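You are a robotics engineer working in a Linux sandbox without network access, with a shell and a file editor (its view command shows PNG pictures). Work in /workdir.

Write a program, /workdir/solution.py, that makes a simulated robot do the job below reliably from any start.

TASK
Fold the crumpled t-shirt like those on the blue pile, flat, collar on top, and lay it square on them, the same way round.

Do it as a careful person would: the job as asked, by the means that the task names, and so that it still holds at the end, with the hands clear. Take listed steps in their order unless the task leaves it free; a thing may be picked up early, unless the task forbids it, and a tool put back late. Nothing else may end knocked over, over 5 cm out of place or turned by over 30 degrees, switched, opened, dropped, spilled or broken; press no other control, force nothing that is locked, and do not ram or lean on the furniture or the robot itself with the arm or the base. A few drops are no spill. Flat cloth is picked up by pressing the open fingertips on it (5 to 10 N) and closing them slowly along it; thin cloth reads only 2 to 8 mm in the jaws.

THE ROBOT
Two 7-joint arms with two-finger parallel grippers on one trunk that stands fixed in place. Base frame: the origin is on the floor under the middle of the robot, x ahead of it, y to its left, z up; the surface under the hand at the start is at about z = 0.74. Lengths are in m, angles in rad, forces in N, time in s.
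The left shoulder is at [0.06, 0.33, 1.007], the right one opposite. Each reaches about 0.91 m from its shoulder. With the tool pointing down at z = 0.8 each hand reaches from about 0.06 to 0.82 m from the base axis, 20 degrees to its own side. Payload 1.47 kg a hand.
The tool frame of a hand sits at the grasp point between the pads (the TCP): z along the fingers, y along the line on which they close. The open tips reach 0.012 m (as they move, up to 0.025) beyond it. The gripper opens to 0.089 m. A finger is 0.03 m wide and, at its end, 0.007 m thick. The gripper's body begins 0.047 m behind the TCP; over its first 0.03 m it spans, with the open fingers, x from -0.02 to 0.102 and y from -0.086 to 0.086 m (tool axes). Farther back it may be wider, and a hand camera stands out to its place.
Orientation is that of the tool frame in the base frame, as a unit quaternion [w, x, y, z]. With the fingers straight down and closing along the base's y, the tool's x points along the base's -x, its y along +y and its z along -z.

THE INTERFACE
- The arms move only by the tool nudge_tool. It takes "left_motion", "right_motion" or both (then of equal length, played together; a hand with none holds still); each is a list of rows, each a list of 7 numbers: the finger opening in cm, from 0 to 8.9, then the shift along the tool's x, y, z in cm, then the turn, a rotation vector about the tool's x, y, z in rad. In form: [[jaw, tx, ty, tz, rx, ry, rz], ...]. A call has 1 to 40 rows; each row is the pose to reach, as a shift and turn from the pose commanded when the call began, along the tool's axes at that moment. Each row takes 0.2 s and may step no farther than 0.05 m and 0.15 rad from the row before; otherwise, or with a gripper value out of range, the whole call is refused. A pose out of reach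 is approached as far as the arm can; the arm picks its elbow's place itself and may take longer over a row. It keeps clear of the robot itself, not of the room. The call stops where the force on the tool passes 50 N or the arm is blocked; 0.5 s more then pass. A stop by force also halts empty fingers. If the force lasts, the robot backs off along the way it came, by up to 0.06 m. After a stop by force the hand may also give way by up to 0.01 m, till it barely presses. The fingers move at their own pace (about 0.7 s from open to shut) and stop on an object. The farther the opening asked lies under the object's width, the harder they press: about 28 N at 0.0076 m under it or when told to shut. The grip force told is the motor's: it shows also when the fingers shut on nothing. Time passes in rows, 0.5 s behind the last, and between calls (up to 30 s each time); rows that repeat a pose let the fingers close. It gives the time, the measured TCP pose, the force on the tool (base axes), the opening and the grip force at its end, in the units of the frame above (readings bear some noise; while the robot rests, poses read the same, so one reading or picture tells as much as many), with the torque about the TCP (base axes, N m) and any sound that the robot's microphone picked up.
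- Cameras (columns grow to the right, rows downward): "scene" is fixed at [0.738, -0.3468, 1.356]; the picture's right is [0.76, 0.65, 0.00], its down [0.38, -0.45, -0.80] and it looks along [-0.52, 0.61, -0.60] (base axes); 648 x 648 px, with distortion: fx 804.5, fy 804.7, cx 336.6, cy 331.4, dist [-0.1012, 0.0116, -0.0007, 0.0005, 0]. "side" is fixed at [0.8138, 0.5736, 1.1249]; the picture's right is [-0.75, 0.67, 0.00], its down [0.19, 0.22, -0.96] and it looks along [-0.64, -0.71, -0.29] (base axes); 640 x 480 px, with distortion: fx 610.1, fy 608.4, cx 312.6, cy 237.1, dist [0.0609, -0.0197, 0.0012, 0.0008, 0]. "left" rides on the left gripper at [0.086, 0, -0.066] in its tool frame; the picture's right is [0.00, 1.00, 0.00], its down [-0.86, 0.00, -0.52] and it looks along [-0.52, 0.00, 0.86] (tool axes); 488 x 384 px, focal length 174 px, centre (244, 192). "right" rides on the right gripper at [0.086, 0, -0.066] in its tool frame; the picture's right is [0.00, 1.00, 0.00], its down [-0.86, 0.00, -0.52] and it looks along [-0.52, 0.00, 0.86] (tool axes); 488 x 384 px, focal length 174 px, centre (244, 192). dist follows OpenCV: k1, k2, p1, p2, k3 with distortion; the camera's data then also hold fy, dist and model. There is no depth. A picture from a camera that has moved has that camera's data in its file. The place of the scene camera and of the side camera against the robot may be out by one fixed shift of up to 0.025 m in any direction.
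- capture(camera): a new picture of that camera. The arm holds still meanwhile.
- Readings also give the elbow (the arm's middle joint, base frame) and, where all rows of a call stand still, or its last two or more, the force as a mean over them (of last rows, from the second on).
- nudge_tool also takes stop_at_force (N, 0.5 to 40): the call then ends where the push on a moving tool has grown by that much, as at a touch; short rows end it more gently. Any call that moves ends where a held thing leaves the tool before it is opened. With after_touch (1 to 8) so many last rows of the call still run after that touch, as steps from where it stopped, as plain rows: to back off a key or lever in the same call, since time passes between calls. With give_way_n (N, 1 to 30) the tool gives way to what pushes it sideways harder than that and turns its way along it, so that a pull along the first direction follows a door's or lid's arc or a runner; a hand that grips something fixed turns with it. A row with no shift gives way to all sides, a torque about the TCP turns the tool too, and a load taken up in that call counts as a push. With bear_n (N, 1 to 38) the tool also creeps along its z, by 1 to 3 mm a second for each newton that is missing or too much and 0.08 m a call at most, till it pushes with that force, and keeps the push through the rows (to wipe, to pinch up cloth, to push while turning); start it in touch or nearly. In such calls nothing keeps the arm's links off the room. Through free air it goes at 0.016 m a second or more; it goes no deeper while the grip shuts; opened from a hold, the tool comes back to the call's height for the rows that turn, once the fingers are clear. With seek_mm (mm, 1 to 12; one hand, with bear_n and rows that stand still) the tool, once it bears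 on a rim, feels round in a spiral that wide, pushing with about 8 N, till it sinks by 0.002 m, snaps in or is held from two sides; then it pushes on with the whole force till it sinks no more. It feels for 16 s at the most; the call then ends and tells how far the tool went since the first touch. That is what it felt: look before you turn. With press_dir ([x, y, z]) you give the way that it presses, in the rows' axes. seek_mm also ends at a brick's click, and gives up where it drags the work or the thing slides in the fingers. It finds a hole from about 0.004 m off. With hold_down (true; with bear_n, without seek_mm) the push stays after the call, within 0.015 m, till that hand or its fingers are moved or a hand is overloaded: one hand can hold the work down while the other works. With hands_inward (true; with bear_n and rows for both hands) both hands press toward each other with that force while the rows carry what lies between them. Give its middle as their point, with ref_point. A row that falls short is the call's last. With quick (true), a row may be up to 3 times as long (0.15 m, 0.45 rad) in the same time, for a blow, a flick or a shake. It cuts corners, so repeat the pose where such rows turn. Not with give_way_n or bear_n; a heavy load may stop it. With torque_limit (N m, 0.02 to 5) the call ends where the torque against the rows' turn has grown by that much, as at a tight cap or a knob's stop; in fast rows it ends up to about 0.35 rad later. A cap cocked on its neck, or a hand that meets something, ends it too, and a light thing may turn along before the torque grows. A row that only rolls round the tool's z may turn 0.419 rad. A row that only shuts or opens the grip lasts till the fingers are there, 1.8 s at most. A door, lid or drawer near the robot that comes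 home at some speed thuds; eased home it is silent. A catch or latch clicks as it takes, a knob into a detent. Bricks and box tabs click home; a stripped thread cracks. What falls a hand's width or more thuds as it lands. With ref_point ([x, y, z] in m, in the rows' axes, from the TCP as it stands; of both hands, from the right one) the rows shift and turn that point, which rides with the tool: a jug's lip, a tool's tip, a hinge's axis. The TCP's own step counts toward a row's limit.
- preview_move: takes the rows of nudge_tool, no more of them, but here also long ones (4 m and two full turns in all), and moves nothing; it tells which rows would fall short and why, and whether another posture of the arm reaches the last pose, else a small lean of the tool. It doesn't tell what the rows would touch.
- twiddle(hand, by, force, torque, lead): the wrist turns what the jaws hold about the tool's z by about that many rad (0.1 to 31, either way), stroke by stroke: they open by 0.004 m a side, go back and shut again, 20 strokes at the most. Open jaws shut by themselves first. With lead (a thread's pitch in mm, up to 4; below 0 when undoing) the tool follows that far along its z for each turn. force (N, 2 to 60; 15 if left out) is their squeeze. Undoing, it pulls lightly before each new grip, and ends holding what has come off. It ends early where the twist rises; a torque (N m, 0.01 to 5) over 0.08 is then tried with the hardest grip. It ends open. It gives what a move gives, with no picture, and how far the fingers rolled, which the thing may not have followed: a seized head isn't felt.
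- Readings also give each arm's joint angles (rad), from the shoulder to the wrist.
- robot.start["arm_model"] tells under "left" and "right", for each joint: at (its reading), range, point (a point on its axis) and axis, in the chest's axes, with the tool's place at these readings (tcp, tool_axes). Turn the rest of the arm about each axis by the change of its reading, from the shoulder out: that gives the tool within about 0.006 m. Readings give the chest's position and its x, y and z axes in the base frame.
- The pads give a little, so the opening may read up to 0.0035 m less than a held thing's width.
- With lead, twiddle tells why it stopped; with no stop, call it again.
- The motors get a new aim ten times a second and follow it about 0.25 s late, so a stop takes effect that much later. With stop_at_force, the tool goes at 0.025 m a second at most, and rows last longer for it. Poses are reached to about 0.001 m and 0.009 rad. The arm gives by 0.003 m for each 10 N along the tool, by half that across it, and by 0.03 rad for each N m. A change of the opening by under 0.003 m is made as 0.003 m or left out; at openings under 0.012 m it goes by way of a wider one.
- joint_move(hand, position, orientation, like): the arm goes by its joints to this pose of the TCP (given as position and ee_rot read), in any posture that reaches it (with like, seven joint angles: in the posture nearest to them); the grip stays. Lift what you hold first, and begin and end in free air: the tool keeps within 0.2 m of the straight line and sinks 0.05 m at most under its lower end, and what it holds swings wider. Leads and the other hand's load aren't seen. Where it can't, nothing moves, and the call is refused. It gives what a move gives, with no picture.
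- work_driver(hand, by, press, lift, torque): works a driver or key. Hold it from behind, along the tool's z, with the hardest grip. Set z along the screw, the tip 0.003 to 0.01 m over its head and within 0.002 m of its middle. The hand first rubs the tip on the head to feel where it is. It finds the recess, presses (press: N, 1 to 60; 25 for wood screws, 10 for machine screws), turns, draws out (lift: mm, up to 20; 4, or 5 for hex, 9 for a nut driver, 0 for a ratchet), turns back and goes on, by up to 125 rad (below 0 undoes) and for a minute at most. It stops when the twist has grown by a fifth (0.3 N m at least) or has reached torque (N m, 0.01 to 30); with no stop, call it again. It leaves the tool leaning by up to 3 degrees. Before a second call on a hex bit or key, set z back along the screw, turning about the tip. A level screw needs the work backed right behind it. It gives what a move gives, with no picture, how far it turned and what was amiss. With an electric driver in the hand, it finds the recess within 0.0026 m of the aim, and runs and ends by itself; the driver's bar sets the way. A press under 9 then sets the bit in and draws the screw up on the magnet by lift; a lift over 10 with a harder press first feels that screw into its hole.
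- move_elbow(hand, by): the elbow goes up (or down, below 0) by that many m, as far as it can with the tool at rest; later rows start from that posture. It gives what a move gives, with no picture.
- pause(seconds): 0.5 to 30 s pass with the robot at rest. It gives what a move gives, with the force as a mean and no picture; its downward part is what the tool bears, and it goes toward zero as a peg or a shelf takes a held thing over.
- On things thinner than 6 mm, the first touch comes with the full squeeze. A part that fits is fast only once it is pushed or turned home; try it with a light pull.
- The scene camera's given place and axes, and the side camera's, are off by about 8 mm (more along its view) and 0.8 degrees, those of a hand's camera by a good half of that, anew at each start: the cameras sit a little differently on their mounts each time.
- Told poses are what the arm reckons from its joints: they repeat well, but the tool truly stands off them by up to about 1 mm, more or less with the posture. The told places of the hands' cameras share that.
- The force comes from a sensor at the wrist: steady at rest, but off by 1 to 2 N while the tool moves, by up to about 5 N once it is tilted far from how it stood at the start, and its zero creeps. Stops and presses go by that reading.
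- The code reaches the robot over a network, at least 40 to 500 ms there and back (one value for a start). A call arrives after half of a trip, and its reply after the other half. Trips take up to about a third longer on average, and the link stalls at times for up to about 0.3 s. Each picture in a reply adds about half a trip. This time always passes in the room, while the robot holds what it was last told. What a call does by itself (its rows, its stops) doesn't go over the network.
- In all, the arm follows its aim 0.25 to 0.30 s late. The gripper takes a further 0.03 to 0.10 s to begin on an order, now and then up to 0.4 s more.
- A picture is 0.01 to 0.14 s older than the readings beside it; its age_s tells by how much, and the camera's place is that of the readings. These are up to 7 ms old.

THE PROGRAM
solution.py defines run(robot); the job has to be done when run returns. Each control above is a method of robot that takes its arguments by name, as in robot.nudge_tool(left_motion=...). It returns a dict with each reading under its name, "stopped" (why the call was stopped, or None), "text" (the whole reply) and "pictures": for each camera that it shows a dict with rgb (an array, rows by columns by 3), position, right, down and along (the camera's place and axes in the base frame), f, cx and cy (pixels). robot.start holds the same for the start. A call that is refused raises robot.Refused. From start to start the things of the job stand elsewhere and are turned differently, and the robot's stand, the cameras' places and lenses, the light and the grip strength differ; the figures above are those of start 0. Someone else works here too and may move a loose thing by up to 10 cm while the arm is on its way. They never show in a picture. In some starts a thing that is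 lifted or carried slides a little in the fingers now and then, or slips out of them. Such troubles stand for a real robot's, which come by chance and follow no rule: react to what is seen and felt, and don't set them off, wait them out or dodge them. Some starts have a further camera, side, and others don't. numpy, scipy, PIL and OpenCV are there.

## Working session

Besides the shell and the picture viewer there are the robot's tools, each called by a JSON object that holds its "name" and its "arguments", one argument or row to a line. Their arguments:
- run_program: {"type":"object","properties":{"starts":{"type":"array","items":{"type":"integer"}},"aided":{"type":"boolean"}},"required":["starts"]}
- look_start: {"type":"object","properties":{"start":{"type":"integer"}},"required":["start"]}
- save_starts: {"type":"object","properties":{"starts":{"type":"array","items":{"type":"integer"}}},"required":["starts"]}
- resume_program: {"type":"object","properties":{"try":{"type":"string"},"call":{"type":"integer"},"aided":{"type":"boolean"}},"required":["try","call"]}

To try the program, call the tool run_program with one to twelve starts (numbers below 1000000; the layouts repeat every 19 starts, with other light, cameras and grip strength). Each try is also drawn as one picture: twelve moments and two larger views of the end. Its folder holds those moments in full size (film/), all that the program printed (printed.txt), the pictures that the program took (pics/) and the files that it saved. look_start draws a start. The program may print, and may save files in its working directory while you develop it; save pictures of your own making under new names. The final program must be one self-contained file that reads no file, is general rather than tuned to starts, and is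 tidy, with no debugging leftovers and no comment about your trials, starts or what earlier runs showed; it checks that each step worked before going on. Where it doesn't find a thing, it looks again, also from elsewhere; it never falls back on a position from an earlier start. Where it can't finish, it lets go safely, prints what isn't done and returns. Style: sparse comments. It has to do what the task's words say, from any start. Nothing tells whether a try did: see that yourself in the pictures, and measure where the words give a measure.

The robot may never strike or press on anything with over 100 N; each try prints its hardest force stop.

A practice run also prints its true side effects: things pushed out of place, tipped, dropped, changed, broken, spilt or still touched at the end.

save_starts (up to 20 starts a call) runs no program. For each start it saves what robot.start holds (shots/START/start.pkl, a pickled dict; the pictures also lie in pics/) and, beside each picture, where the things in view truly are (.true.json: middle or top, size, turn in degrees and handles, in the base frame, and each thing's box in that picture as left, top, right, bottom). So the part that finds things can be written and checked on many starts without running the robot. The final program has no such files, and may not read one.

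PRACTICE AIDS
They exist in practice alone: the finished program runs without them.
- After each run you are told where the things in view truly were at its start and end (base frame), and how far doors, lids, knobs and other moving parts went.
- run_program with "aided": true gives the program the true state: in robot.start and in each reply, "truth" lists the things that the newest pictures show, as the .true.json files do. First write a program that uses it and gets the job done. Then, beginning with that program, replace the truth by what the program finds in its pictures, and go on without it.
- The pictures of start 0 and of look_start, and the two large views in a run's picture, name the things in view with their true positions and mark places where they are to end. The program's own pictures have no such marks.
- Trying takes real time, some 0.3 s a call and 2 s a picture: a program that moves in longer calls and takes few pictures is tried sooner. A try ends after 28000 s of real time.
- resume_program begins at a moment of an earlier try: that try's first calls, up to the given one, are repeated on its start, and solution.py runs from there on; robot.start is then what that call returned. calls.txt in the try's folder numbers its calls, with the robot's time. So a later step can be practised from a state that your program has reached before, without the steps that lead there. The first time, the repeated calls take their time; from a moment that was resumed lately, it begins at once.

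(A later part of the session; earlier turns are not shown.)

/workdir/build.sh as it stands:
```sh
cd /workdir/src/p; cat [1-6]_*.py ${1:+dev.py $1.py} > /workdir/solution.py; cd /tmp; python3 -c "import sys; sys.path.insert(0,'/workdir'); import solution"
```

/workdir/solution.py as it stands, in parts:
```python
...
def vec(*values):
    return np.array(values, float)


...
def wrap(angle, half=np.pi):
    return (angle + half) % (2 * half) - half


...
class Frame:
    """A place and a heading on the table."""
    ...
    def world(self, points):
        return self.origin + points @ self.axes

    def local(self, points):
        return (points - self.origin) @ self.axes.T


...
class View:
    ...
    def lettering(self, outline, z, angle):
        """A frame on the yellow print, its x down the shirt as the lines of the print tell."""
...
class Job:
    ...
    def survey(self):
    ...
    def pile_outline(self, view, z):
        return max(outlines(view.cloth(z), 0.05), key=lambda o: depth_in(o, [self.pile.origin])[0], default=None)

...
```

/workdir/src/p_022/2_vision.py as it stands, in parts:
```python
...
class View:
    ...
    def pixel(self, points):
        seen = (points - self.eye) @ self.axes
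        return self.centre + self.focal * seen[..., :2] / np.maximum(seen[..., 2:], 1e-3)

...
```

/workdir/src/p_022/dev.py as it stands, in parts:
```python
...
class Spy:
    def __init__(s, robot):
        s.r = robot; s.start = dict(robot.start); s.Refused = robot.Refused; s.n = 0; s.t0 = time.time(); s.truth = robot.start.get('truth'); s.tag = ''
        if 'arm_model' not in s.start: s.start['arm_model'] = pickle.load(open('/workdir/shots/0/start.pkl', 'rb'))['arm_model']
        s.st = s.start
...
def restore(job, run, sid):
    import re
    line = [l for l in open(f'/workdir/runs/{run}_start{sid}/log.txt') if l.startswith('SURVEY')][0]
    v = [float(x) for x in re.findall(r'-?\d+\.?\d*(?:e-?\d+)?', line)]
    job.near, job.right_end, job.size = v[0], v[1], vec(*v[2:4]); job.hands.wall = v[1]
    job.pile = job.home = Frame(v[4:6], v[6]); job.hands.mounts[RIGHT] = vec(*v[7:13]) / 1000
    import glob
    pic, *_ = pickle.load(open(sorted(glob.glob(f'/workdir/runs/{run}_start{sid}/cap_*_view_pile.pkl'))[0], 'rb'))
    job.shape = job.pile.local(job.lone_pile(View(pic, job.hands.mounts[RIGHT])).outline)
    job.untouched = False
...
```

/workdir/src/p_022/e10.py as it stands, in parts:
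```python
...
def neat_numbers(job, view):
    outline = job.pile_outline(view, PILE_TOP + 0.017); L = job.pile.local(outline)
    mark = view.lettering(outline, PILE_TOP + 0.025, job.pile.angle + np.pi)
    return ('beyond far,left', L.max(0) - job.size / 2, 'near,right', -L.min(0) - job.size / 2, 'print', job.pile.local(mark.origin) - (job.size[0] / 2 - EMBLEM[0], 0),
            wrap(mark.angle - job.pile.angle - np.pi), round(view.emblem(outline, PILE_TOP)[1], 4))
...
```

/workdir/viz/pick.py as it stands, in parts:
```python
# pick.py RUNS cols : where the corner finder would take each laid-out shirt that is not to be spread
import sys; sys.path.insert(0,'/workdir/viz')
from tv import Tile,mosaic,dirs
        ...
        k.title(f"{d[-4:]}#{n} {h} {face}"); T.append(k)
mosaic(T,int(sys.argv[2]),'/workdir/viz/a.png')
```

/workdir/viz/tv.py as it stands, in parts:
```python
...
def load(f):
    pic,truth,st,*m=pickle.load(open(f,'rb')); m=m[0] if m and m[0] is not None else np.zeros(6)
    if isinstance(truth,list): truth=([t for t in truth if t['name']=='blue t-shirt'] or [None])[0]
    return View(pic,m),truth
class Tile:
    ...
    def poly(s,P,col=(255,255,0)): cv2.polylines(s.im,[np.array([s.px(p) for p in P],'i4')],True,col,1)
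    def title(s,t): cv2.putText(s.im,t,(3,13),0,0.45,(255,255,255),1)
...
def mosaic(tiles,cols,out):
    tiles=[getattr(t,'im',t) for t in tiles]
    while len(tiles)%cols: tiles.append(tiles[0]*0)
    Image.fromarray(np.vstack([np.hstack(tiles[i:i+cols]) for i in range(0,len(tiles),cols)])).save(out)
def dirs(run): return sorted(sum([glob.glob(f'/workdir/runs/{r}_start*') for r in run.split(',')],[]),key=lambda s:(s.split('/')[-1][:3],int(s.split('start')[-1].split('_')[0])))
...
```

{"name": "run_program", "arguments": {
  "starts": [2280,2300,2320,2340,2360,2380,2400,2420,2440,2460,2480,2500],
  "aided": false
}}

```text
start 2280: the program ran to its end; ended at 363 s after 135 calls; force stops 0; side effects: none; picture: runs/023_start2280/film.png
truly, at the start (base frame, m): blue t-shirt middle [0.582, 0.138, 0.787], its own corners (two of the hem, then the upper outer ends) [[0.658, 0.099, 0.741], [0.638, 0.146, 0.741], [0.549, 0.258, 0.741], [0.653, 0.21, 0.741]], the middle of its top edge [0.602, 0.145, 0.838], 12% lying open; folded blue t-shirt middle [0.554, -0.374, 0.769], turned -89.0 degrees; folded blue t-shirt middle [0.571, -0.369, 0.749], turned -91.0 degrees
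truly, at the end (base frame, m): blue t-shirt middle [0.529, -0.374, 0.793], its own corners (two of the hem, then the upper outer ends) [[0.652, -0.357, 0.782], [0.654, -0.426, 0.783], [0.577, -0.36, 0.806], [0.577, -0.381, 0.78]], the middle of its top edge [0.713, -0.363, 0.781], 29% lying open; folded blue t-shirt middle [0.552, -0.375, 0.769], turned -90.0 degrees
Trouble: the fold across the shirt is out of true
The shirt lies folded on the pile.

start 2300: the program ran to its end; ended at 242 s after 102 calls; force stops 0; side effects: none; picture: runs/023_start2300/film.png
truly, at the start (base frame, m): blue t-shirt middle [0.472, 0.232, 0.787], its own corners (two of the hem, then the upper outer ends) [[0.555, 0.217, 0.741], [0.522, 0.257, 0.741], [0.405, 0.338, 0.741], [0.519, 0.322, 0.741]], the middle of its top edge [0.488, 0.245, 0.838], 12% lying open; folded blue t-shirt middle [0.454, -0.274, 0.769], turned -89.0 degrees
truly, at the end (base frame, m): blue t-shirt middle [0.428, -0.276, 0.792], its own corners (two of the hem, then the upper outer ends) [[0.554, -0.279, 0.783], [0.559, -0.39, 0.789], [0.462, -0.257, 0.8], [0.477, -0.287, 0.78]], the middle of its top edge [0.61, -0.262, 0.781], 29% lying open; folded blue t-shirt middle [0.45, -0.278, 0.769], turned -89.0 degrees
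The shirt lies folded on the pile.

start 2320: the program ran to its end; ended at 259 s after 108 calls; force stops 0; side effects: none; picture: runs/023_start2320/film.png
truly, at the start (base frame, m): blue t-shirt middle [0.397, -0.071, 0.787], its own corners (two of the hem, then the upper outer ends) [[0.468, -0.117, 0.741], [0.453, -0.068, 0.741], [0.377, 0.052, 0.741], [0.475, -0.007, 0.741]], the middle of its top edge [0.417, -0.065, 0.838], 12% lying open; folded blue t-shirt middle [0.404, -0.524, 0.769], turned -89.0 degrees; folded blue t-shirt middle [0.421, -0.519, 0.749], turned -91.0 degrees
truly, at the end (base frame, m): blue t-shirt middle [0.378, -0.526, 0.79], its own corners (two of the hem, then the upper outer ends) [[0.519, -0.497, 0.781], [0.518, -0.573, 0.781], [0.417, -0.492, 0.791], [0.411, -0.555, 0.787]], the middle of its top edge [0.562, -0.51, 0.781], 29% lying open
The shirt lies folded on the pile.

start 2340: the program ran to its end; ended at 274 s after 102 calls; force stops 0; side effects: none; picture: runs/023_start2340/film.png
truly, at the start (base frame, m): blue t-shirt middle [0.546, 0.077, 0.787], its own corners (two of the hem, then the upper outer ends) [[0.622, 0.04, 0.741], [0.601, 0.087, 0.741], [0.511, 0.197, 0.741], [0.615, 0.15, 0.741]], the middle of its top edge [0.566, 0.085, 0.838], 12% lying open; folded blue t-shirt middle [0.554, -0.374, 0.769], turned -89.0 degrees
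truly, at the end (base frame, m): blue t-shirt middle [0.529, -0.371, 0.792], its own corners (two of the hem, then the upper outer ends) [[0.635, -0.381, 0.781], [0.677, -0.442, 0.781], [0.558, -0.336, 0.801], [0.587, -0.387, 0.78]], the middle of its top edge [0.716, -0.366, 0.781], 29% lying open; folded blue t-shirt middle [0.552, -0.375, 0.769], turned -90.0 degrees
The shirt lies folded on the pile.

start 2360: the program ran to its end; ended at 257 s after 106 calls; force stops 0; side effects: none; picture: runs/023_start2360/film.png
truly, at the start (base frame, m): blue t-shirt middle [0.593, -0.148, 0.787], its own corners (two of the hem, then the upper outer ends) [[0.649, -0.212, 0.741], [0.648, -0.16, 0.741], [0.607, -0.024, 0.741], [0.685, -0.107, 0.741]], the middle of its top edge [0.614, -0.148, 0.838], 12% lying open
truly, at the end (base frame, m): blue t-shirt middle [0.53, -0.574, 0.791], its own corners (two of the hem, then the upper outer ends) [[0.66, -0.557, 0.781], [0.665, -0.631, 0.79], [0.562, -0.525, 0.796], [0.585, -0.59, 0.79]], the middle of its top edge [0.711, -0.574, 0.781], 29% lying open
The shirt lies folded on the pile.

start 2380: the program ran to its end; ended at 1193 s after 536 calls; force stops 0; side effects: none; picture: runs/023_start2380/film.png
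truly, at the start (base frame, m): blue t-shirt middle [0.592, 0.223, 0.787], its own corners (two of the hem, then the upper outer ends) [[0.675, 0.208, 0.741], [0.642, 0.248, 0.741], [0.526, 0.329, 0.741], [0.639, 0.313, 0.741]], the middle of its top edge [0.608, 0.236, 0.838], 12% lying open; folded blue t-shirt middle [0.554, -0.274, 0.769], turned -89.0 degrees; folded blue t-shirt middle [0.571, -0.269, 0.749], turned -91.0 degrees
truly, at the end (base frame, m): blue t-shirt middle [0.533, -0.273, 0.791], its own corners (two of the hem, then the upper outer ends) [[0.672, -0.201, 0.781], [0.628, -0.323, 0.798], [0.574, -0.234, 0.799], [0.587, -0.3, 0.78]], the middle of its top edge [0.719, -0.28, 0.783], 30% lying open
Trouble: the hanging shirt's lowest corner wasn't caught
Trouble: stopped in row 11 (right hand): the held thing left the tool; the commanded pose is now the measured one
Trouble: the fold across the shirt is out of true
Trouble: the fold across the shirt is out of true
The shirt lies folded on the pile.

start 2400: the program ran to its end; ended at 267 s after 108 calls; force stops 0; side effects: none; picture: runs/023_start2400/film.png
truly, at the start (base frame, m): blue t-shirt middle [0.447, -0.18, 0.787], its own corners (two of the hem, then the upper outer ends) [[0.511, -0.236, 0.741], [0.503, -0.185, 0.741], [0.444, -0.055, 0.741], [0.533, -0.127, 0.741]], the middle of its top edge [0.468, -0.177, 0.838], 12% lying open; folded blue t-shirt middle [0.504, -0.624, 0.769], turned -89.0 degrees; folded blue t-shirt middle [0.521, -0.619, 0.749], turned -91.0 degrees
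truly, at the end (base frame, m): blue t-shirt middle [0.482, -0.626, 0.792], its own corners (two of the hem, then the upper outer ends) [[0.617, -0.611, 0.781], [0.611, -0.679, 0.786], [0.526, -0.582, 0.8], [0.542, -0.644, 0.78]], the middle of its top edge [0.664, -0.62, 0.781], 29% lying open
The shirt lies folded on the pile.

start 2420: the program ran to its end; ended at 340 s after 139 calls; force stops 0; side effects: none; picture: runs/023_start2420/film.png
truly, at the start (base frame, m): blue t-shirt middle [0.48, -0.046, 0.787], its own corners (two of the hem, then the upper outer ends) [[0.551, -0.093, 0.741], [0.536, -0.043, 0.741], [0.461, 0.078, 0.741], [0.558, 0.018, 0.741]], the middle of its top edge [0.5, -0.04, 0.838], 12% lying open
truly, at the end (base frame, m): blue t-shirt middle [0.431, -0.479, 0.791], its own corners (two of the hem, then the upper outer ends) [[0.571, -0.449, 0.781], [0.549, -0.55, 0.785], [0.464, -0.458, 0.793], [0.469, -0.503, 0.78]], the middle of its top edge [0.616, -0.461, 0.781], 29% lying open; folded blue t-shirt middle [0.453, -0.478, 0.769], turned -89.0 degrees
Trouble: the fold across the shirt is out of true
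The shirt lies folded on the pile.

start 2440: the program ran to its end; ended at 388 s after 142 calls; force stops 0; side effects: none; picture: runs/023_start2440/film.png
truly, at the start (base frame, m): blue t-shirt middle [0.47, -0.309, 0.787], its own corners (two of the hem, then the upper outer ends) [[0.546, -0.347, 0.741], [0.526, -0.3, 0.741], [0.436, -0.189, 0.741], [0.54, -0.236, 0.741]], the middle of its top edge [0.49, -0.301, 0.838], 12% lying open; folded blue t-shirt middle [0.454, -0.724, 0.769], turned -89.0 degrees; folded blue t-shirt middle [0.471, -0.719, 0.749], turned -91.0 degrees
truly, at the end (base frame, m): blue t-shirt middle [0.431, -0.727, 0.79], its own corners (two of the hem, then the upper outer ends) [[0.558, -0.712, 0.781], [0.56, -0.784, 0.793], [0.471, -0.668, 0.789], [0.478, -0.765, 0.78]], the middle of its top edge [0.617, -0.731, 0.781], 29% lying open
Trouble: the fold across the shirt is out of true
The shirt lies folded on the pile.

start 2460: the program ran to its end; ended at 367 s after 145 calls; force stops 0; side effects: none; picture: runs/023_start2460/film.png
truly, at the start (base frame, m): blue t-shirt middle [0.436, -0.358, 0.787], its own corners (two of the hem, then the upper outer ends) [[0.517, -0.383, 0.741], [0.489, -0.34, 0.741], [0.383, -0.245, 0.741], [0.494, -0.275, 0.741]], the middle of its top edge [0.454, -0.347, 0.838], 12% lying open; folded blue t-shirt middle [0.454, -0.774, 0.769], turned -89.0 degrees; folded blue t-shirt middle [0.471, -0.769, 0.749], turned -91.0 degrees
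truly, at the end (base frame, m): blue t-shirt middle [0.432, -0.784, 0.791], its own corners (two of the hem, then the upper outer ends) [[0.568, -0.753, 0.781], [0.572, -0.851, 0.783], [0.471, -0.778, 0.802], [0.479, -0.813, 0.78]], the middle of its top edge [0.615, -0.78, 0.781], 29% lying open
truly, parts that move: brown kit box lid flap turns from 90 (shut) to 0 (open) degrees: 0 at the start, 0 to 0 on the way, 0 at the end
Trouble: the fold across the shirt is out of true
The shirt lies folded on the pile.

start 2480: the program ran to its end; ended at 270 s after 106 calls; force stops 0; side effects: none; picture: runs/023_start2480/film.png
truly, at the start (base frame, m): blue t-shirt middle [0.547, 0.007, 0.787], its own corners (two of the hem, then the upper outer ends) [[0.619, -0.038, 0.741], [0.603, 0.011, 0.741], [0.525, 0.13, 0.741], [0.624, 0.073, 0.741]], the middle of its top edge [0.567, 0.013, 0.838], 12% lying open; folded blue t-shirt middle [0.504, -0.524, 0.769], turned -89.0 degrees; folded blue t-shirt middle [0.521, -0.519, 0.749], turned -91.0 degrees
truly, at the end (base frame, m): blue t-shirt middle [0.484, -0.524, 0.79], its own corners (two of the hem, then the upper outer ends) [[0.613, -0.499, 0.781], [0.607, -0.573, 0.783], [0.528, -0.476, 0.795], [0.543, -0.555, 0.78]], the middle of its top edge [0.677, -0.522, 0.781], 30% lying open
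The shirt lies folded on the pile.

start 2500: the program ran to its end; ended at 295 s after 109 calls; force stops 0; side effects: none; picture: runs/023_start2500/film.png
truly, at the start (base frame, m): blue t-shirt middle [0.46, -0.259, 0.787], its own corners (two of the hem, then the upper outer ends) [[0.523, -0.316, 0.741], [0.516, -0.265, 0.741], [0.459, -0.134, 0.741], [0.547, -0.208, 0.741]], the middle of its top edge [0.481, -0.257, 0.838], 12% lying open; folded blue t-shirt middle [0.454, -0.674, 0.769], turned -89.0 degrees; folded blue t-shirt middle [0.471, -0.669, 0.749], turned -91.0 degrees
truly, at the end (base frame, m): blue t-shirt middle [0.425, -0.683, 0.792], its own corners (two of the hem, then the upper outer ends) [[0.55, -0.676, 0.781], [0.559, -0.744, 0.781], [0.47, -0.653, 0.801], [0.477, -0.707, 0.78]], the middle of its top edge [0.61, -0.674, 0.781], 29% lying open
The shirt lies folded on the pile.
```

```bash
cd /workdir; cp solution.py sol_023.py; ls runs/023_start2280 runs/023_start2280/film; ls runs/023_start2280/pics | tail -4; tail -5 runs/023_start2280/calls.txt | cut -c1-200; cat runs/023_start2280/pics/$(ls runs/023_start2280/pics | grep json | tail -1) | head -c 900; cat viz/tv.py
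```

```text
runs/023_start2280:
calls.txt
film
film.png
pics
printed.txt
solution.py

runs/023_start2280/film:
00_0s.png
01_20s.png
02_48s.png
03_67s.png
04_87s.png
05_108s.png
06_136s.png
07_167s.png
08_201s.png
09_244s.png
10_308s.png
11_363s.png
168_right.json
168_right.png
169_right.json
169_right.png
131 354.1 s nudge_tool
132 358.5 s joint_move
133 358.9 s capture
134 359.5 s capture
135 363.1 s joint_move
{"position": [0.5521, -0.3745, 1.2391], "right": [-1.0, -0.0007, 0.0001], "down": [-0.0006, 0.9303, 0.3668], "along": [-0.0004, 0.3668, -0.9303], "f": 173.5, "cx": 244.0, "cy": 192.0, "age_s": 0.107}# top-view mosaics with the solution's own View class: tv.py RUN TAG cx cy|auto half_x half_y scale cols z out
import sys,glob,pickle,os; sys.path.insert(0,'/workdir/src/p')
import numpy as np, cv2
from PIL import Image
exec(open('/workdir/src/p/1_base.py').read()+open('/workdir/src/p/2_vision.py').read())
def load(f):
    pic,truth,st,*m=pickle.load(open(f,'rb')); m=m[0] if m and m[0] is not None else np.zeros(6)
    if isinstance(truth,list): truth=([t for t in truth if t['name']=='blue t-shirt'] or [None])[0]
    return View(pic,m),truth
class Tile:
    def __init__(s,view,c,hx,hy,res,z):
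        s.c,s.hx,s.hy,s.res=np.array(c[:2]),hx,hy,res
        X,Y=np.meshgrid(c[0]+hx-res*np.arange(int(2*hx/res)),c[1]+hy-res*np.arange(int(2*hy/res)),indexing='ij')
        px=view.pixel(np.dstack([X,Y,np.full_like(X,z)])).astype('f4')
        im=cv2.remap(view.picture['rgb'],np.clip(px,-9,999),None,cv2.INTER_CUBIC)
        s.im=np.clip(im*(200/max(np.percentile(im,92),60)),0,255).astype('u1')
    def px(s,p): return (int((s.c[1]+s.hy-p[1])/s.res),int((s.c[0]+s.hx-p[0])/s.res))
    def text(s,t,p,col=(255,0,0)): x,y=s.px(p); cv2.putText(s.im,t,(x-4,y+4),0,0.4,col,1)
    def dot(s,p,col=(0,255,0),r=2): cv2.circle(s.im,s.px(p),r,col,-1)
    def poly(s,P,col=(255,255,0)): cv2.polylines(s.im,[np.array([s.px(p) for p in P],'i4')],True,col,1)
    def title(s,t): cv2.putText(s.im,t,(3,13),0,0.45,(255,255,255),1)
    def truth(s,t):
        if t:
            for k,c in enumerate(t['own_corners']+[t['neck']]): s.text('0123N'[k],c)
def mosaic(tiles,cols,out):
    tiles=[getattr(t,'im',t) for t in tiles]
    while len(tiles)%cols: tiles.append(tiles[0]*0)
    Image.fromarray(np.vstack([np.hstack(tiles[i:i+cols]) for i in range(0,len(tiles),cols)])).save(out)
def dirs(run): return sorted(sum([glob.glob(f'/workdir/runs/{r}_start*') for r in run.split(',')],[]),key=lambda s:(s.split('/')[-1][:3],int(s.split('start')[-1].split('_')[0])))
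if __name__=='__main__':
    run,tag,cx,cy,hx,hy,res,cols,z,out=sys.argv[1:11]; T=[]
    for d in dirs(run):
        for f in sorted(glob.glob(d+f'/cap_*_{tag}.pkl'))[-int(os.environ.get('N',1)):]:
            v,t=load(f); c=t['centre'] if cx=='auto' and t else (0.55,0) if cx=='auto' else (float(cx),float(cy))
            k=Tile(v,c,float(hx),float(hy),float(res),float(z)); k.truth(t); k.title(d.split('start')[-1]+' #'+f.split('cap_')[-1][:3]); T.append(k)
    mosaic(T,int(cols),out)
```

View /workdir/runs/023_start2280/film.png

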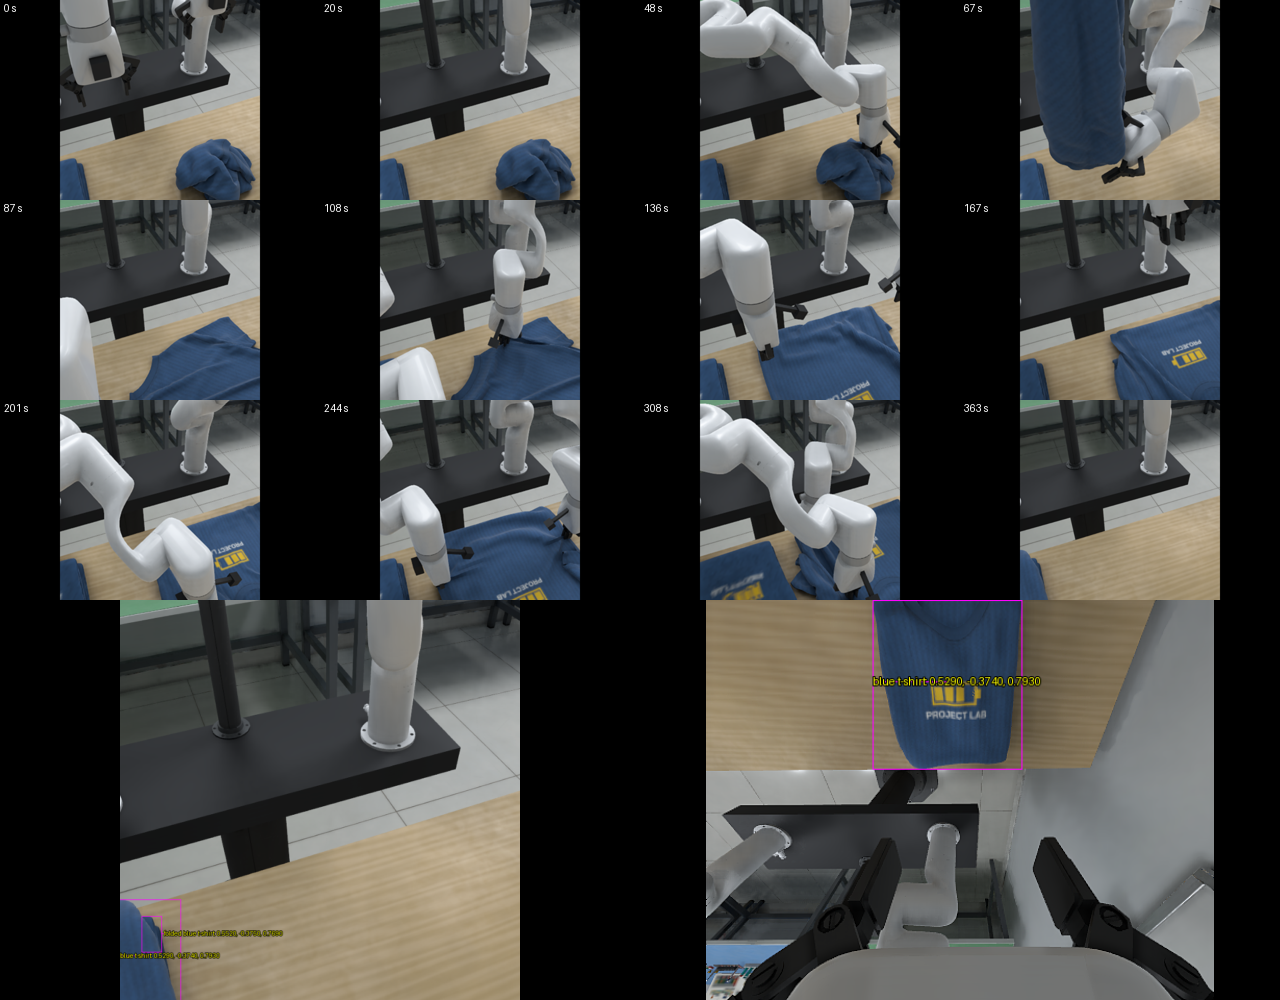

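```bash
cd /workdir && head -22 runs/023_start2280/calls.txt | tr '\n' ';'; echo; ls runs/023_start2280/pics | grep png | head -30 | tr '\n' ' '; echo; for d in runs/023_*; do echo $d $(stat -c %y $d/film.png | cut -c12-19) $(tail -1 $d/calls.txt); done; grep -c . runs/023_start2380/calls.txt
```

```text
1 3.3 s joint_move;2 8.5 s joint_move;3 8.9 s capture;4 11.4 s joint_move;5 11.7 s capture;6 14.5 s joint_move;7 15.0 s capture;8 17.1 s joint_move;9 17.5 s capture;10 20.1 s joint_move;11 20.5 s capture;12 24.5 s joint_move;13 24.9 s capture;14 27.5 s joint_move;15 27.9 s capture;16 30.9 s joint_move;17 31.3 s capture;18 33.9 s joint_move;19 34.4 s capture;20 36.4 s joint_move;21 38.8 s nudge_tool;22 40.5 s nudge_tool;
000_left.png 000_right.png 000_scene.png 000_side.png 004_right.png 006_right.png 009_right.png 011_right.png 014_right.png 016_right.png 019_right.png 021_right.png 024_right.png 037_left.png 039_left.png 053_right.png 072_right.png 089_right.png 097_right.png 113_right.png 129_right.png 131_right.png 141_right.png 143_right.png 159_right.png 168_right.png 169_right.png 
runs/023_start2280 00:00:00 135 363.1 s joint_move
runs/023_start2300 00:00:00 102 242.3 s joint_move
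runs/023_start2320 00:00:00 108 259.1 s joint_move
runs/023_start2340 00:00:00 102 273.4 s joint_move
runs/023_start2360 00:00:00 106 257.1 s joint_move
runs/023_start2380 00:00:00 536 1193.1 s joint_move
runs/023_start2400 00:00:00 108 267.2 s joint_move
runs/023_start2420 00:00:00 139 339.6 s joint_move
runs/023_start2440 00:00:00 142 388.2 s joint_move
runs/023_start2460 00:00:00 145 366.5 s joint_move
runs/023_start2480 00:00:00 106 269.9 s joint_move
runs/023_start2500 00:00:00 109 294.5 s joint_move
536
```

```bash
cd /workdir && cat > viz/fin.py <<'E'
# fin.py RUN cols : last picture of unaided runs over the pile's true rectangle (truth.txt: start x y yaw neck_x neck_y)
import sys,json; sys.path.insert(0,'/workdir/viz')
from tv import *
import importlib.util
LAY={0:(.554,-.374),3:(.554,-.374),1:(.454,-.274),2:(.404,-.524),13:(.404,-.524),4:(.554,-.574),5:(.554,-.274),6:(.504,-.624),7:(.454,-.474),15:(.454,-.474),8:(.454,-.724),9:(.454,-.774),10:(.504,-.524),11:(.454,-.674),12:(.454,-.674),14:(.504,-.674),16:(.404,-.674),17:(.404,-.024),18:(.504,-.424)}
def pics(d,cam='right'):
    out=[]
    for f in sorted(glob.glob(d+f'/pics/*_{cam}.json'))[1:]:
        p=json.load(open(f)); p['rgb']=np.array(Image.open(f[:-4]+'png').convert('RGB')); p['n']=f.split('/')[-1][:3]; out.append(p)
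    return out
def replay(d):
    spec=importlib.util.spec_from_file_location('s',d+'/solution.py'); s=importlib.util.module_from_spec(spec); spec.loader.exec_module(s)
    class R: start=pickle.load(open('/workdir/shots/0/start.pkl','rb')); Refused=KeyError
    job=s.Job(R); P=pics(d); it=iter(P)
    job.hands.travel=lambda *a:None
    job.hands.view=lambda hand,pose=None:s.View(next(it),job.hands.mounts[hand])
    job.survey(); return s,job,P
if __name__=='__main__':
    run,cols=sys.argv[1:3]; T=[]; res=float(os.environ.get('RES',0.00145))
    truth={int(l.split()[0]):[float(x) for x in l.split()[1:]] for l in open('/workdir/viz/truth.txt') if l.strip()}
    for d in dirs(run):
        sid=int(d.split('start')[-1]); s,job,P=replay(d); v=s.View(P[-1],job.hands.mounts['right'])
        t=truth.get(sid); c=t[:2] if t else np.array(LAY[sid%19])+(-0.002,-0.003); yaw=np.radians((t[2] if t else -89.5)+90)
        fr=Frame(c,yaw); k=Tile(v,fr.origin,0.24,0.2,res,0.795); S=vec((1,1),(-1,1),(-1,-1),(1,-1))
        k.poly(fr.world(S*(0.186,0.143)),(255,255,0)); k.poly(fr.world(S*(0.211,0.168)),(255,0,0)); k.title(str(sid)); T.append(k)
        job.pile=s.Frame(c,yaw); o=job.pile_outline(v,0.795); L=fr.local(o)
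        m=v.lettering(o,0.804,yaw+np.pi)
        print(sid,'far,left',np.round(100*L.max(0),1),'near,right',np.round(100*L.min(0),1),'size',np.round(100*np.ptp(L,axis=0),1),'print',np.round(100*fr.local(m.origin),1),'deg',round(np.degrees(wrap(m.angle-yaw-np.pi)),1),'home seen',np.round(job.home.origin,3), 'pile true' if t else 'pile assumed')
    mosaic(T,int(cols),'/workdir/viz/a.png')
E
cat > viz/truth.txt <<'E'
2280 0.552 -0.375 -90
2300 0.450 -0.278 -89
2340 0.552 -0.375 -90
2420 0.453 -0.478 -89
E
python3 viz/fin.py 023 4
```

```text
2280 far,left [17.6 14.7] near,right [-20.8 -14.7] size [38.4 29.4] print [-1.9 -0.5] deg -0.9 home seen [ 0.552 -0.373] pile true
2300 far,left [17.3 14.6] near,right [-20.4 -15.1] size [37.8 29.7] print [-2.   0.3] deg 0.3 home seen [ 0.452 -0.275] pile true
2320 far,left [17.5 14.3] near,right [-20.3 -15. ] size [37.9 29.3] print [-2.1 -0.1] deg 3.2 home seen [ 0.4   -0.525] pile assumed
2340 far,left [17.2 14.7] near,right [-21.4 -15.1] size [38.6 29.8] print [-1.9  0.1] deg 2.9 home seen [ 0.549 -0.373] pile true
2360 far,left [17.3 14.5] near,right [-18.9 -14.4] size [36.3 28.9] print [-2.  -0.2] deg -0.3 home seen [ 0.551 -0.574] pile assumed
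2380 far,left [17.9 15.2] near,right [-19.3 -14.6] size [37.3 29.8] print [-1.4  0.1] deg 0.3 home seen [ 0.55  -0.275] pile assumed
2400 far,left [17.5 14.7] near,right [-19.5 -14.3] size [37.1 29. ] print [-1.9 -0.1] deg 2.3 home seen [ 0.501 -0.624] pile assumed
2420 far,left [17.2 14.3] near,right [-19.7 -14.8] size [36.9 29.1] print [-2.3  0.2] deg 2.6 home seen [ 0.45  -0.475] pile true
2440 far,left [17.7 14.1] near,right [-19.9 -14.6] size [37.6 28.7] print [-1.6 -0.3] deg -0.9 home seen [ 0.451 -0.722] pile assumed
2460 far,left [17.5 13.5] near,right [-18.5 -15.6] size [36.1 29.1] print [-1.7 -1.2] deg -0.6 home seen [ 0.45  -0.776] pile assumed
2480 far,left [18.5 14.7] near,right [-20.1 -14.4] size [38.7 29.1] print [-1.3  0.1] deg 0.6 home seen [ 0.502 -0.524] pile assumed
2500 far,left [16.9 13.4] near,right [-20.1 -16. ] size [37.1 29.4] print [-2.1 -0.8] deg 0.9 home seen [ 0.449 -0.676] pile assumed
```

View /workdir/viz/a.png

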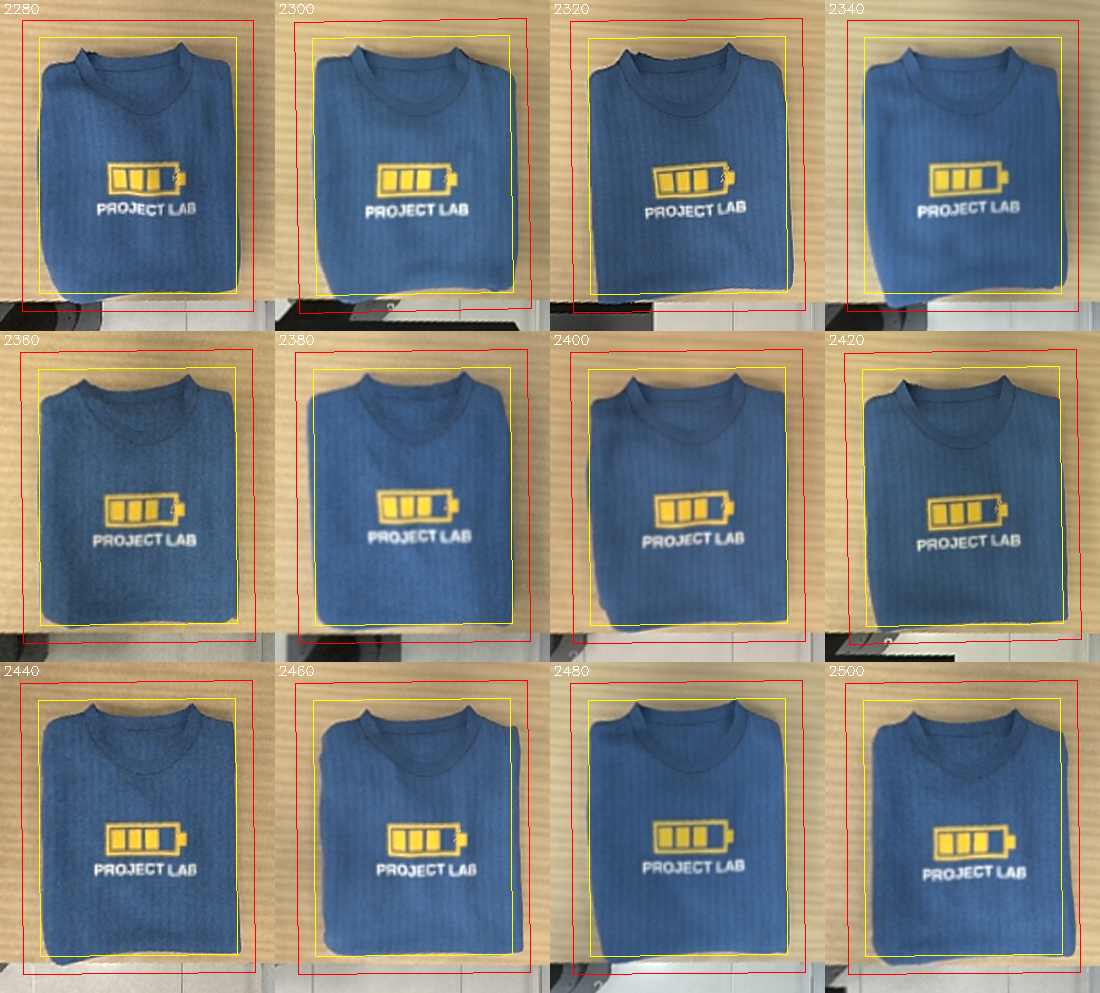

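```bash
cd /workdir && python3 - <<'E'
import sys; sys.path.insert(0,'/workdir/viz')
from tv import *
T=[]
for sid,k in ((2060,-1),(2147,0),(2208,0),(2266,0),(2224,0),(2142,0)):
    d=f'/workdir/runs/022_start{sid}'
    for tag in ('endL','endR'):
        f=sorted(glob.glob(d+f'/cap_*_{tag}.pkl'))[k]; v,t=load(f)
        c=v.pixel(np.array(t['centre'])).astype(int); im=v.picture['rgb']
        im=cv2.copyMakeBorder(im,150,150,150,150,cv2.BORDER_CONSTANT)[c[1]+150-90:c[1]+150+90,c[0]+150-100:c[0]+150+100]
        im=np.clip(im*(200/np.percentile(im,92)),0,255).astype('u1')
        im=cv2.resize(im,None,fx=1.7,fy=1.7,interpolation=cv2.INTER_CUBIC); cv2.putText(im,f'{sid} {tag} {t["top_z"]}',(3,13),0,0.45,(255,0,0),1); T.append(im)
        print(sid,tag,np.round(v.eye,2),np.round(t['corners'],3).tolist() if tag=='endL' else '')
mosaic(T,4,'/workdir/viz/a.png')
E
```

```text
2060 endL [ 0.28 -0.58  1.2 ] [[0.267, -0.623, 0.807], [0.276, -0.885, 0.787], [0.593, -0.893, 0.779], [0.586, -0.588, 0.796]]
2060 endR [ 0.56 -0.82  1.19] 
2147 endL [ 0.38 -0.23  1.2 ] [[0.36, -0.27, 0.802], [0.361, -0.527, 0.786], [0.7, -0.514, 0.79], [0.698, -0.227, 0.793]]
2147 endR [ 0.67 -0.5   1.2 ] 
2208 endL [ 0.38 -0.43  1.21] [[0.359, -0.475, 0.823], [0.372, -0.718, 0.794], [0.7, -0.718, 0.783], [0.68, -0.442, 0.79]]
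2208 endR [ 0.63 -0.67  1.2 ] 
2266 endL [ 0.38 -0.13  1.2 ] [[0.372, -0.157, 0.808], [0.371, -0.42, 0.791], [0.698, -0.419, 0.787], [0.679, -0.147, 0.8]]
2266 endR [ 0.66 -0.41  1.19] 
2224 endL [ 0.28 -0.14  1.2 ] [[0.263, -0.153, 0.808], [0.279, -0.423, 0.794], [0.605, -0.418, 0.79], [0.584, -0.12, 0.793]]
2224 endR [ 0.63 -0.42  1.2 ] 
2142 endL [ 0.33 -0.52  1.2 ] [[0.331, -0.544, 0.804], [0.321, -0.827, 0.801], [0.648, -0.836, 0.793], [0.64, -0.534, 0.795]]
2142 endR [ 0.59 -0.76  1.19] 
```

View /workdir/viz/a.png

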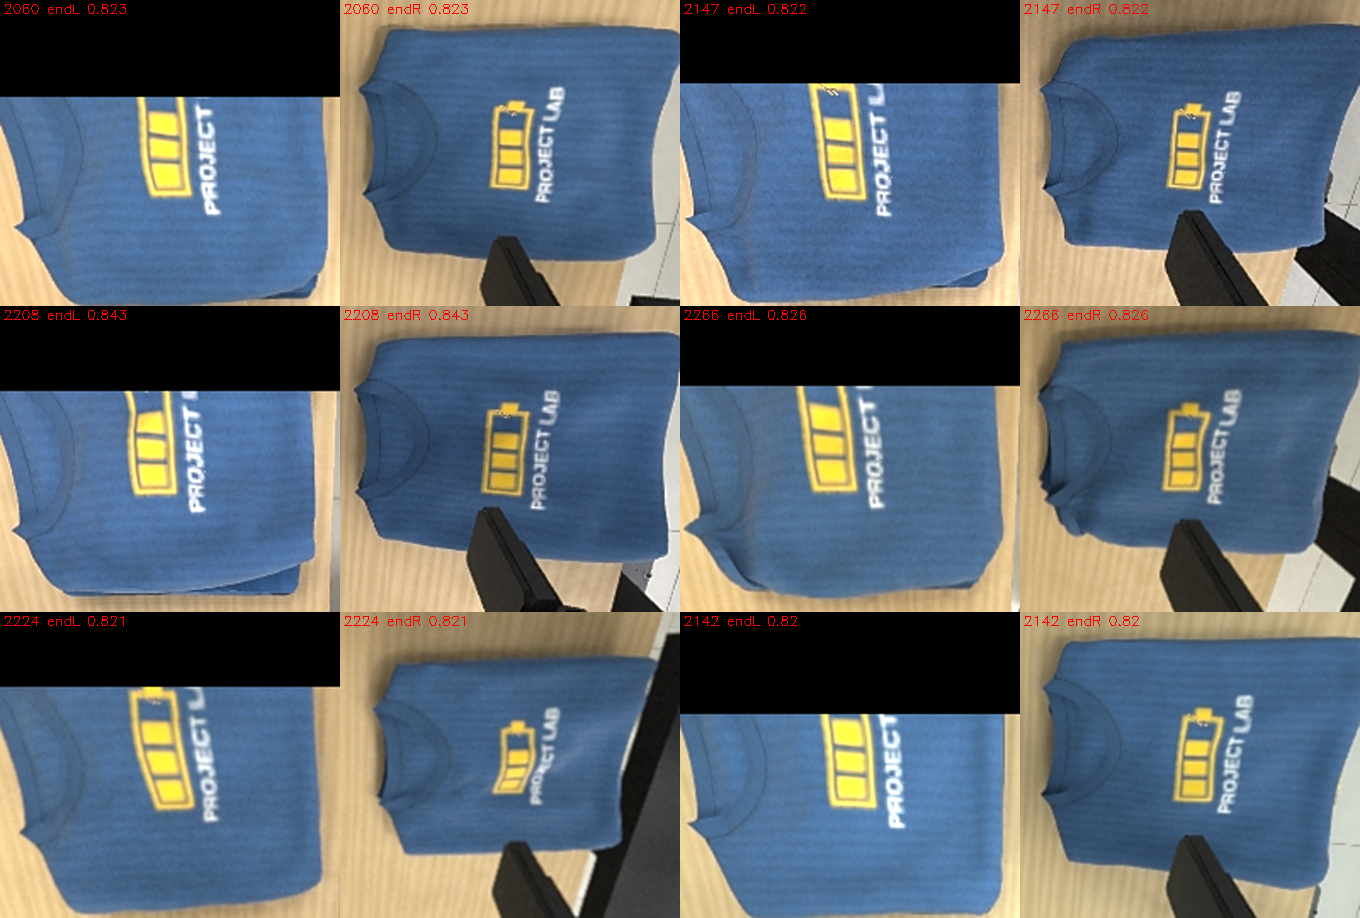

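```bash
cd /workdir && cat > viz/seq.py <<'E'
# seq.py RUN SID first last cols : right-camera pictures of a run as plans
import sys; sys.path.insert(0,'/workdir/viz')
from fin import *
run,sid,a,b,cols=sys.argv[1:6]; d=f'/workdir/runs/{run}_start{sid}'
s,job,P=replay(d); T=[]
for p in P[int(a):int(b)]:
    if p['along'][2]>-0.5: continue
    v=s.View(p,job.hands.mounts['right']); k=Tile(v,(0.62,float(os.environ.get('Y',-0.03))),0.36,0.55,0.0048,0.76); k.title(p['n']); T.append(k)
print(len(P),len(T)); mosaic(T,int(cols),'/workdir/viz/a.png')
E
python3 viz/seq.py 023 2380 7 200 7
```

```text
56 35
```

View /workdir/viz/a.png

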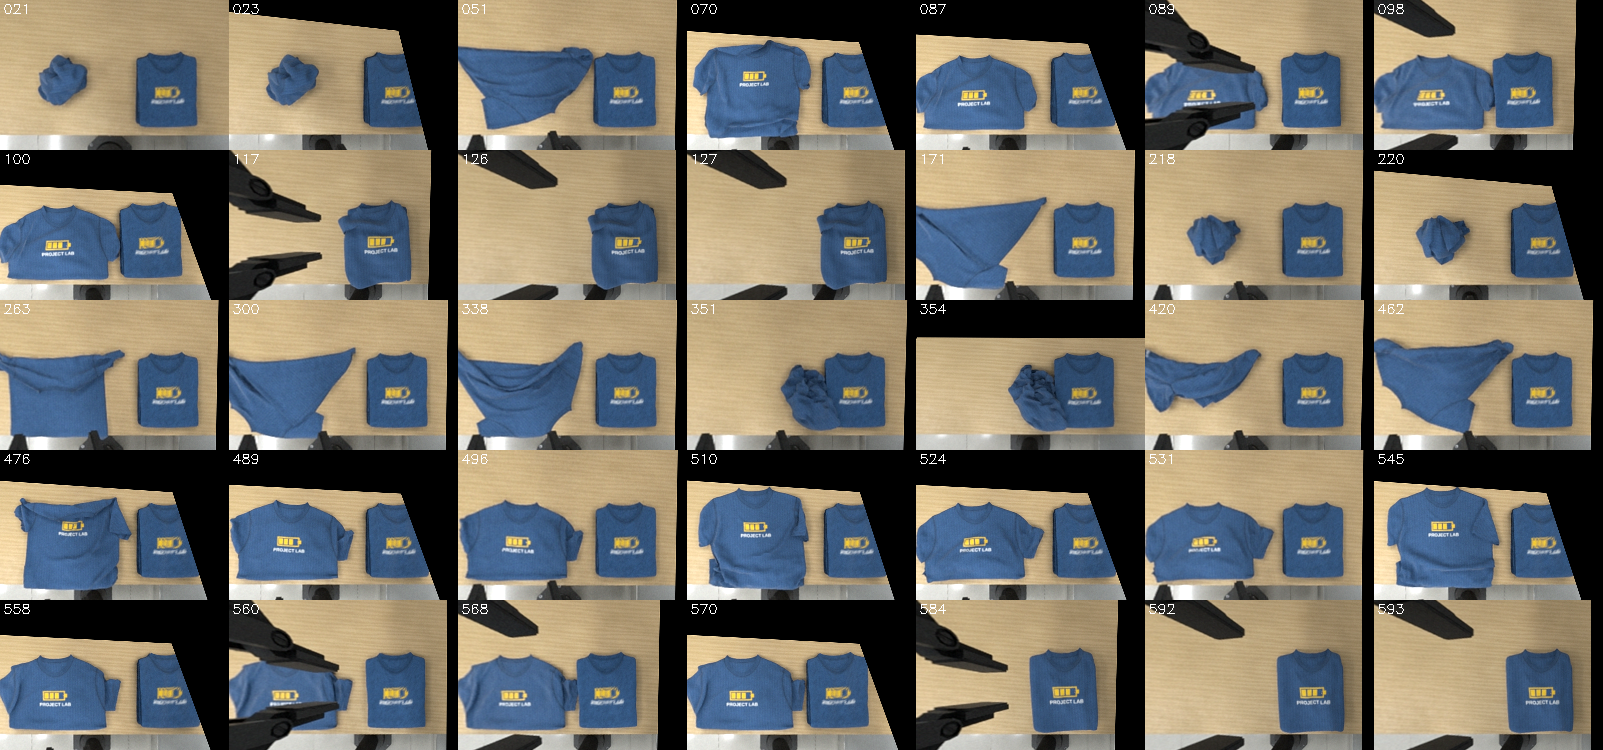

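```bash
cd /workdir && python3 - <<'E'
import sys; sys.path.insert(0,'/workdir/viz')
from fin import *
T=[]
for sid,c in ((2280,(0.554,-0.374)),(2480,(0.504,-0.524))):
    s,job,P=replay(f'/workdir/runs/023_start{sid}')
    for p,z in (([q for q in P[:12] if abs(q['position'][2]-P[-1]['position'][2])<0.01 and abs(q['right'][0]+1)<0.01][0],0.775),(P[-1],0.79)):
        v=s.View(p,job.hands.mounts['right']); k=Tile(v,c,0.23,0.18,0.001,z); fr=Frame(c,np.radians(1)); S=vec((1,1),(-1,1),(-1,-1),(1,-1))
        k.poly(fr.world(S*(0.186,0.143)),(255,255,0)); T.append(k)
        job.pile=s.Frame(c,0.017); L=fr.local(job.pile_outline(v,z))
        print(sid,[ (y,round(100*L[np.abs(np.abs(L[:,1])-y/100)<0.005,0].max(),1)) for y in range(0,14,2)])
mosaic(T,4,'/workdir/viz/a.png')
E
```

```text
2280 [(0, np.float64(16.0)), (2, np.float64(16.2)), (4, np.float64(16.5)), (6, np.float64(17.3)), (8, np.float64(17.1)), (10, np.float64(15.6)), (12, np.float64(15.0))]
2280 [(0, np.float64(15.8)), (2, np.float64(16.0)), (4, np.float64(16.5)), (6, np.float64(17.5)), (8, np.float64(16.7)), (10, np.float64(15.4)), (12, np.float64(15.0))]
2480 [(0, np.float64(16.0)), (2, np.float64(16.2)), (4, np.float64(16.5)), (6, np.float64(17.1)), (8, np.float64(16.9)), (10, np.float64(15.6)), (12, np.float64(15.0))]
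2480 [(0, np.float64(17.0)), (2, np.float64(17.2)), (4, np.float64(17.3)), (6, np.float64(17.9)), (8, np.float64(18.5)), (10, np.float64(16.6)), (12, np.float64(16.0))]
```

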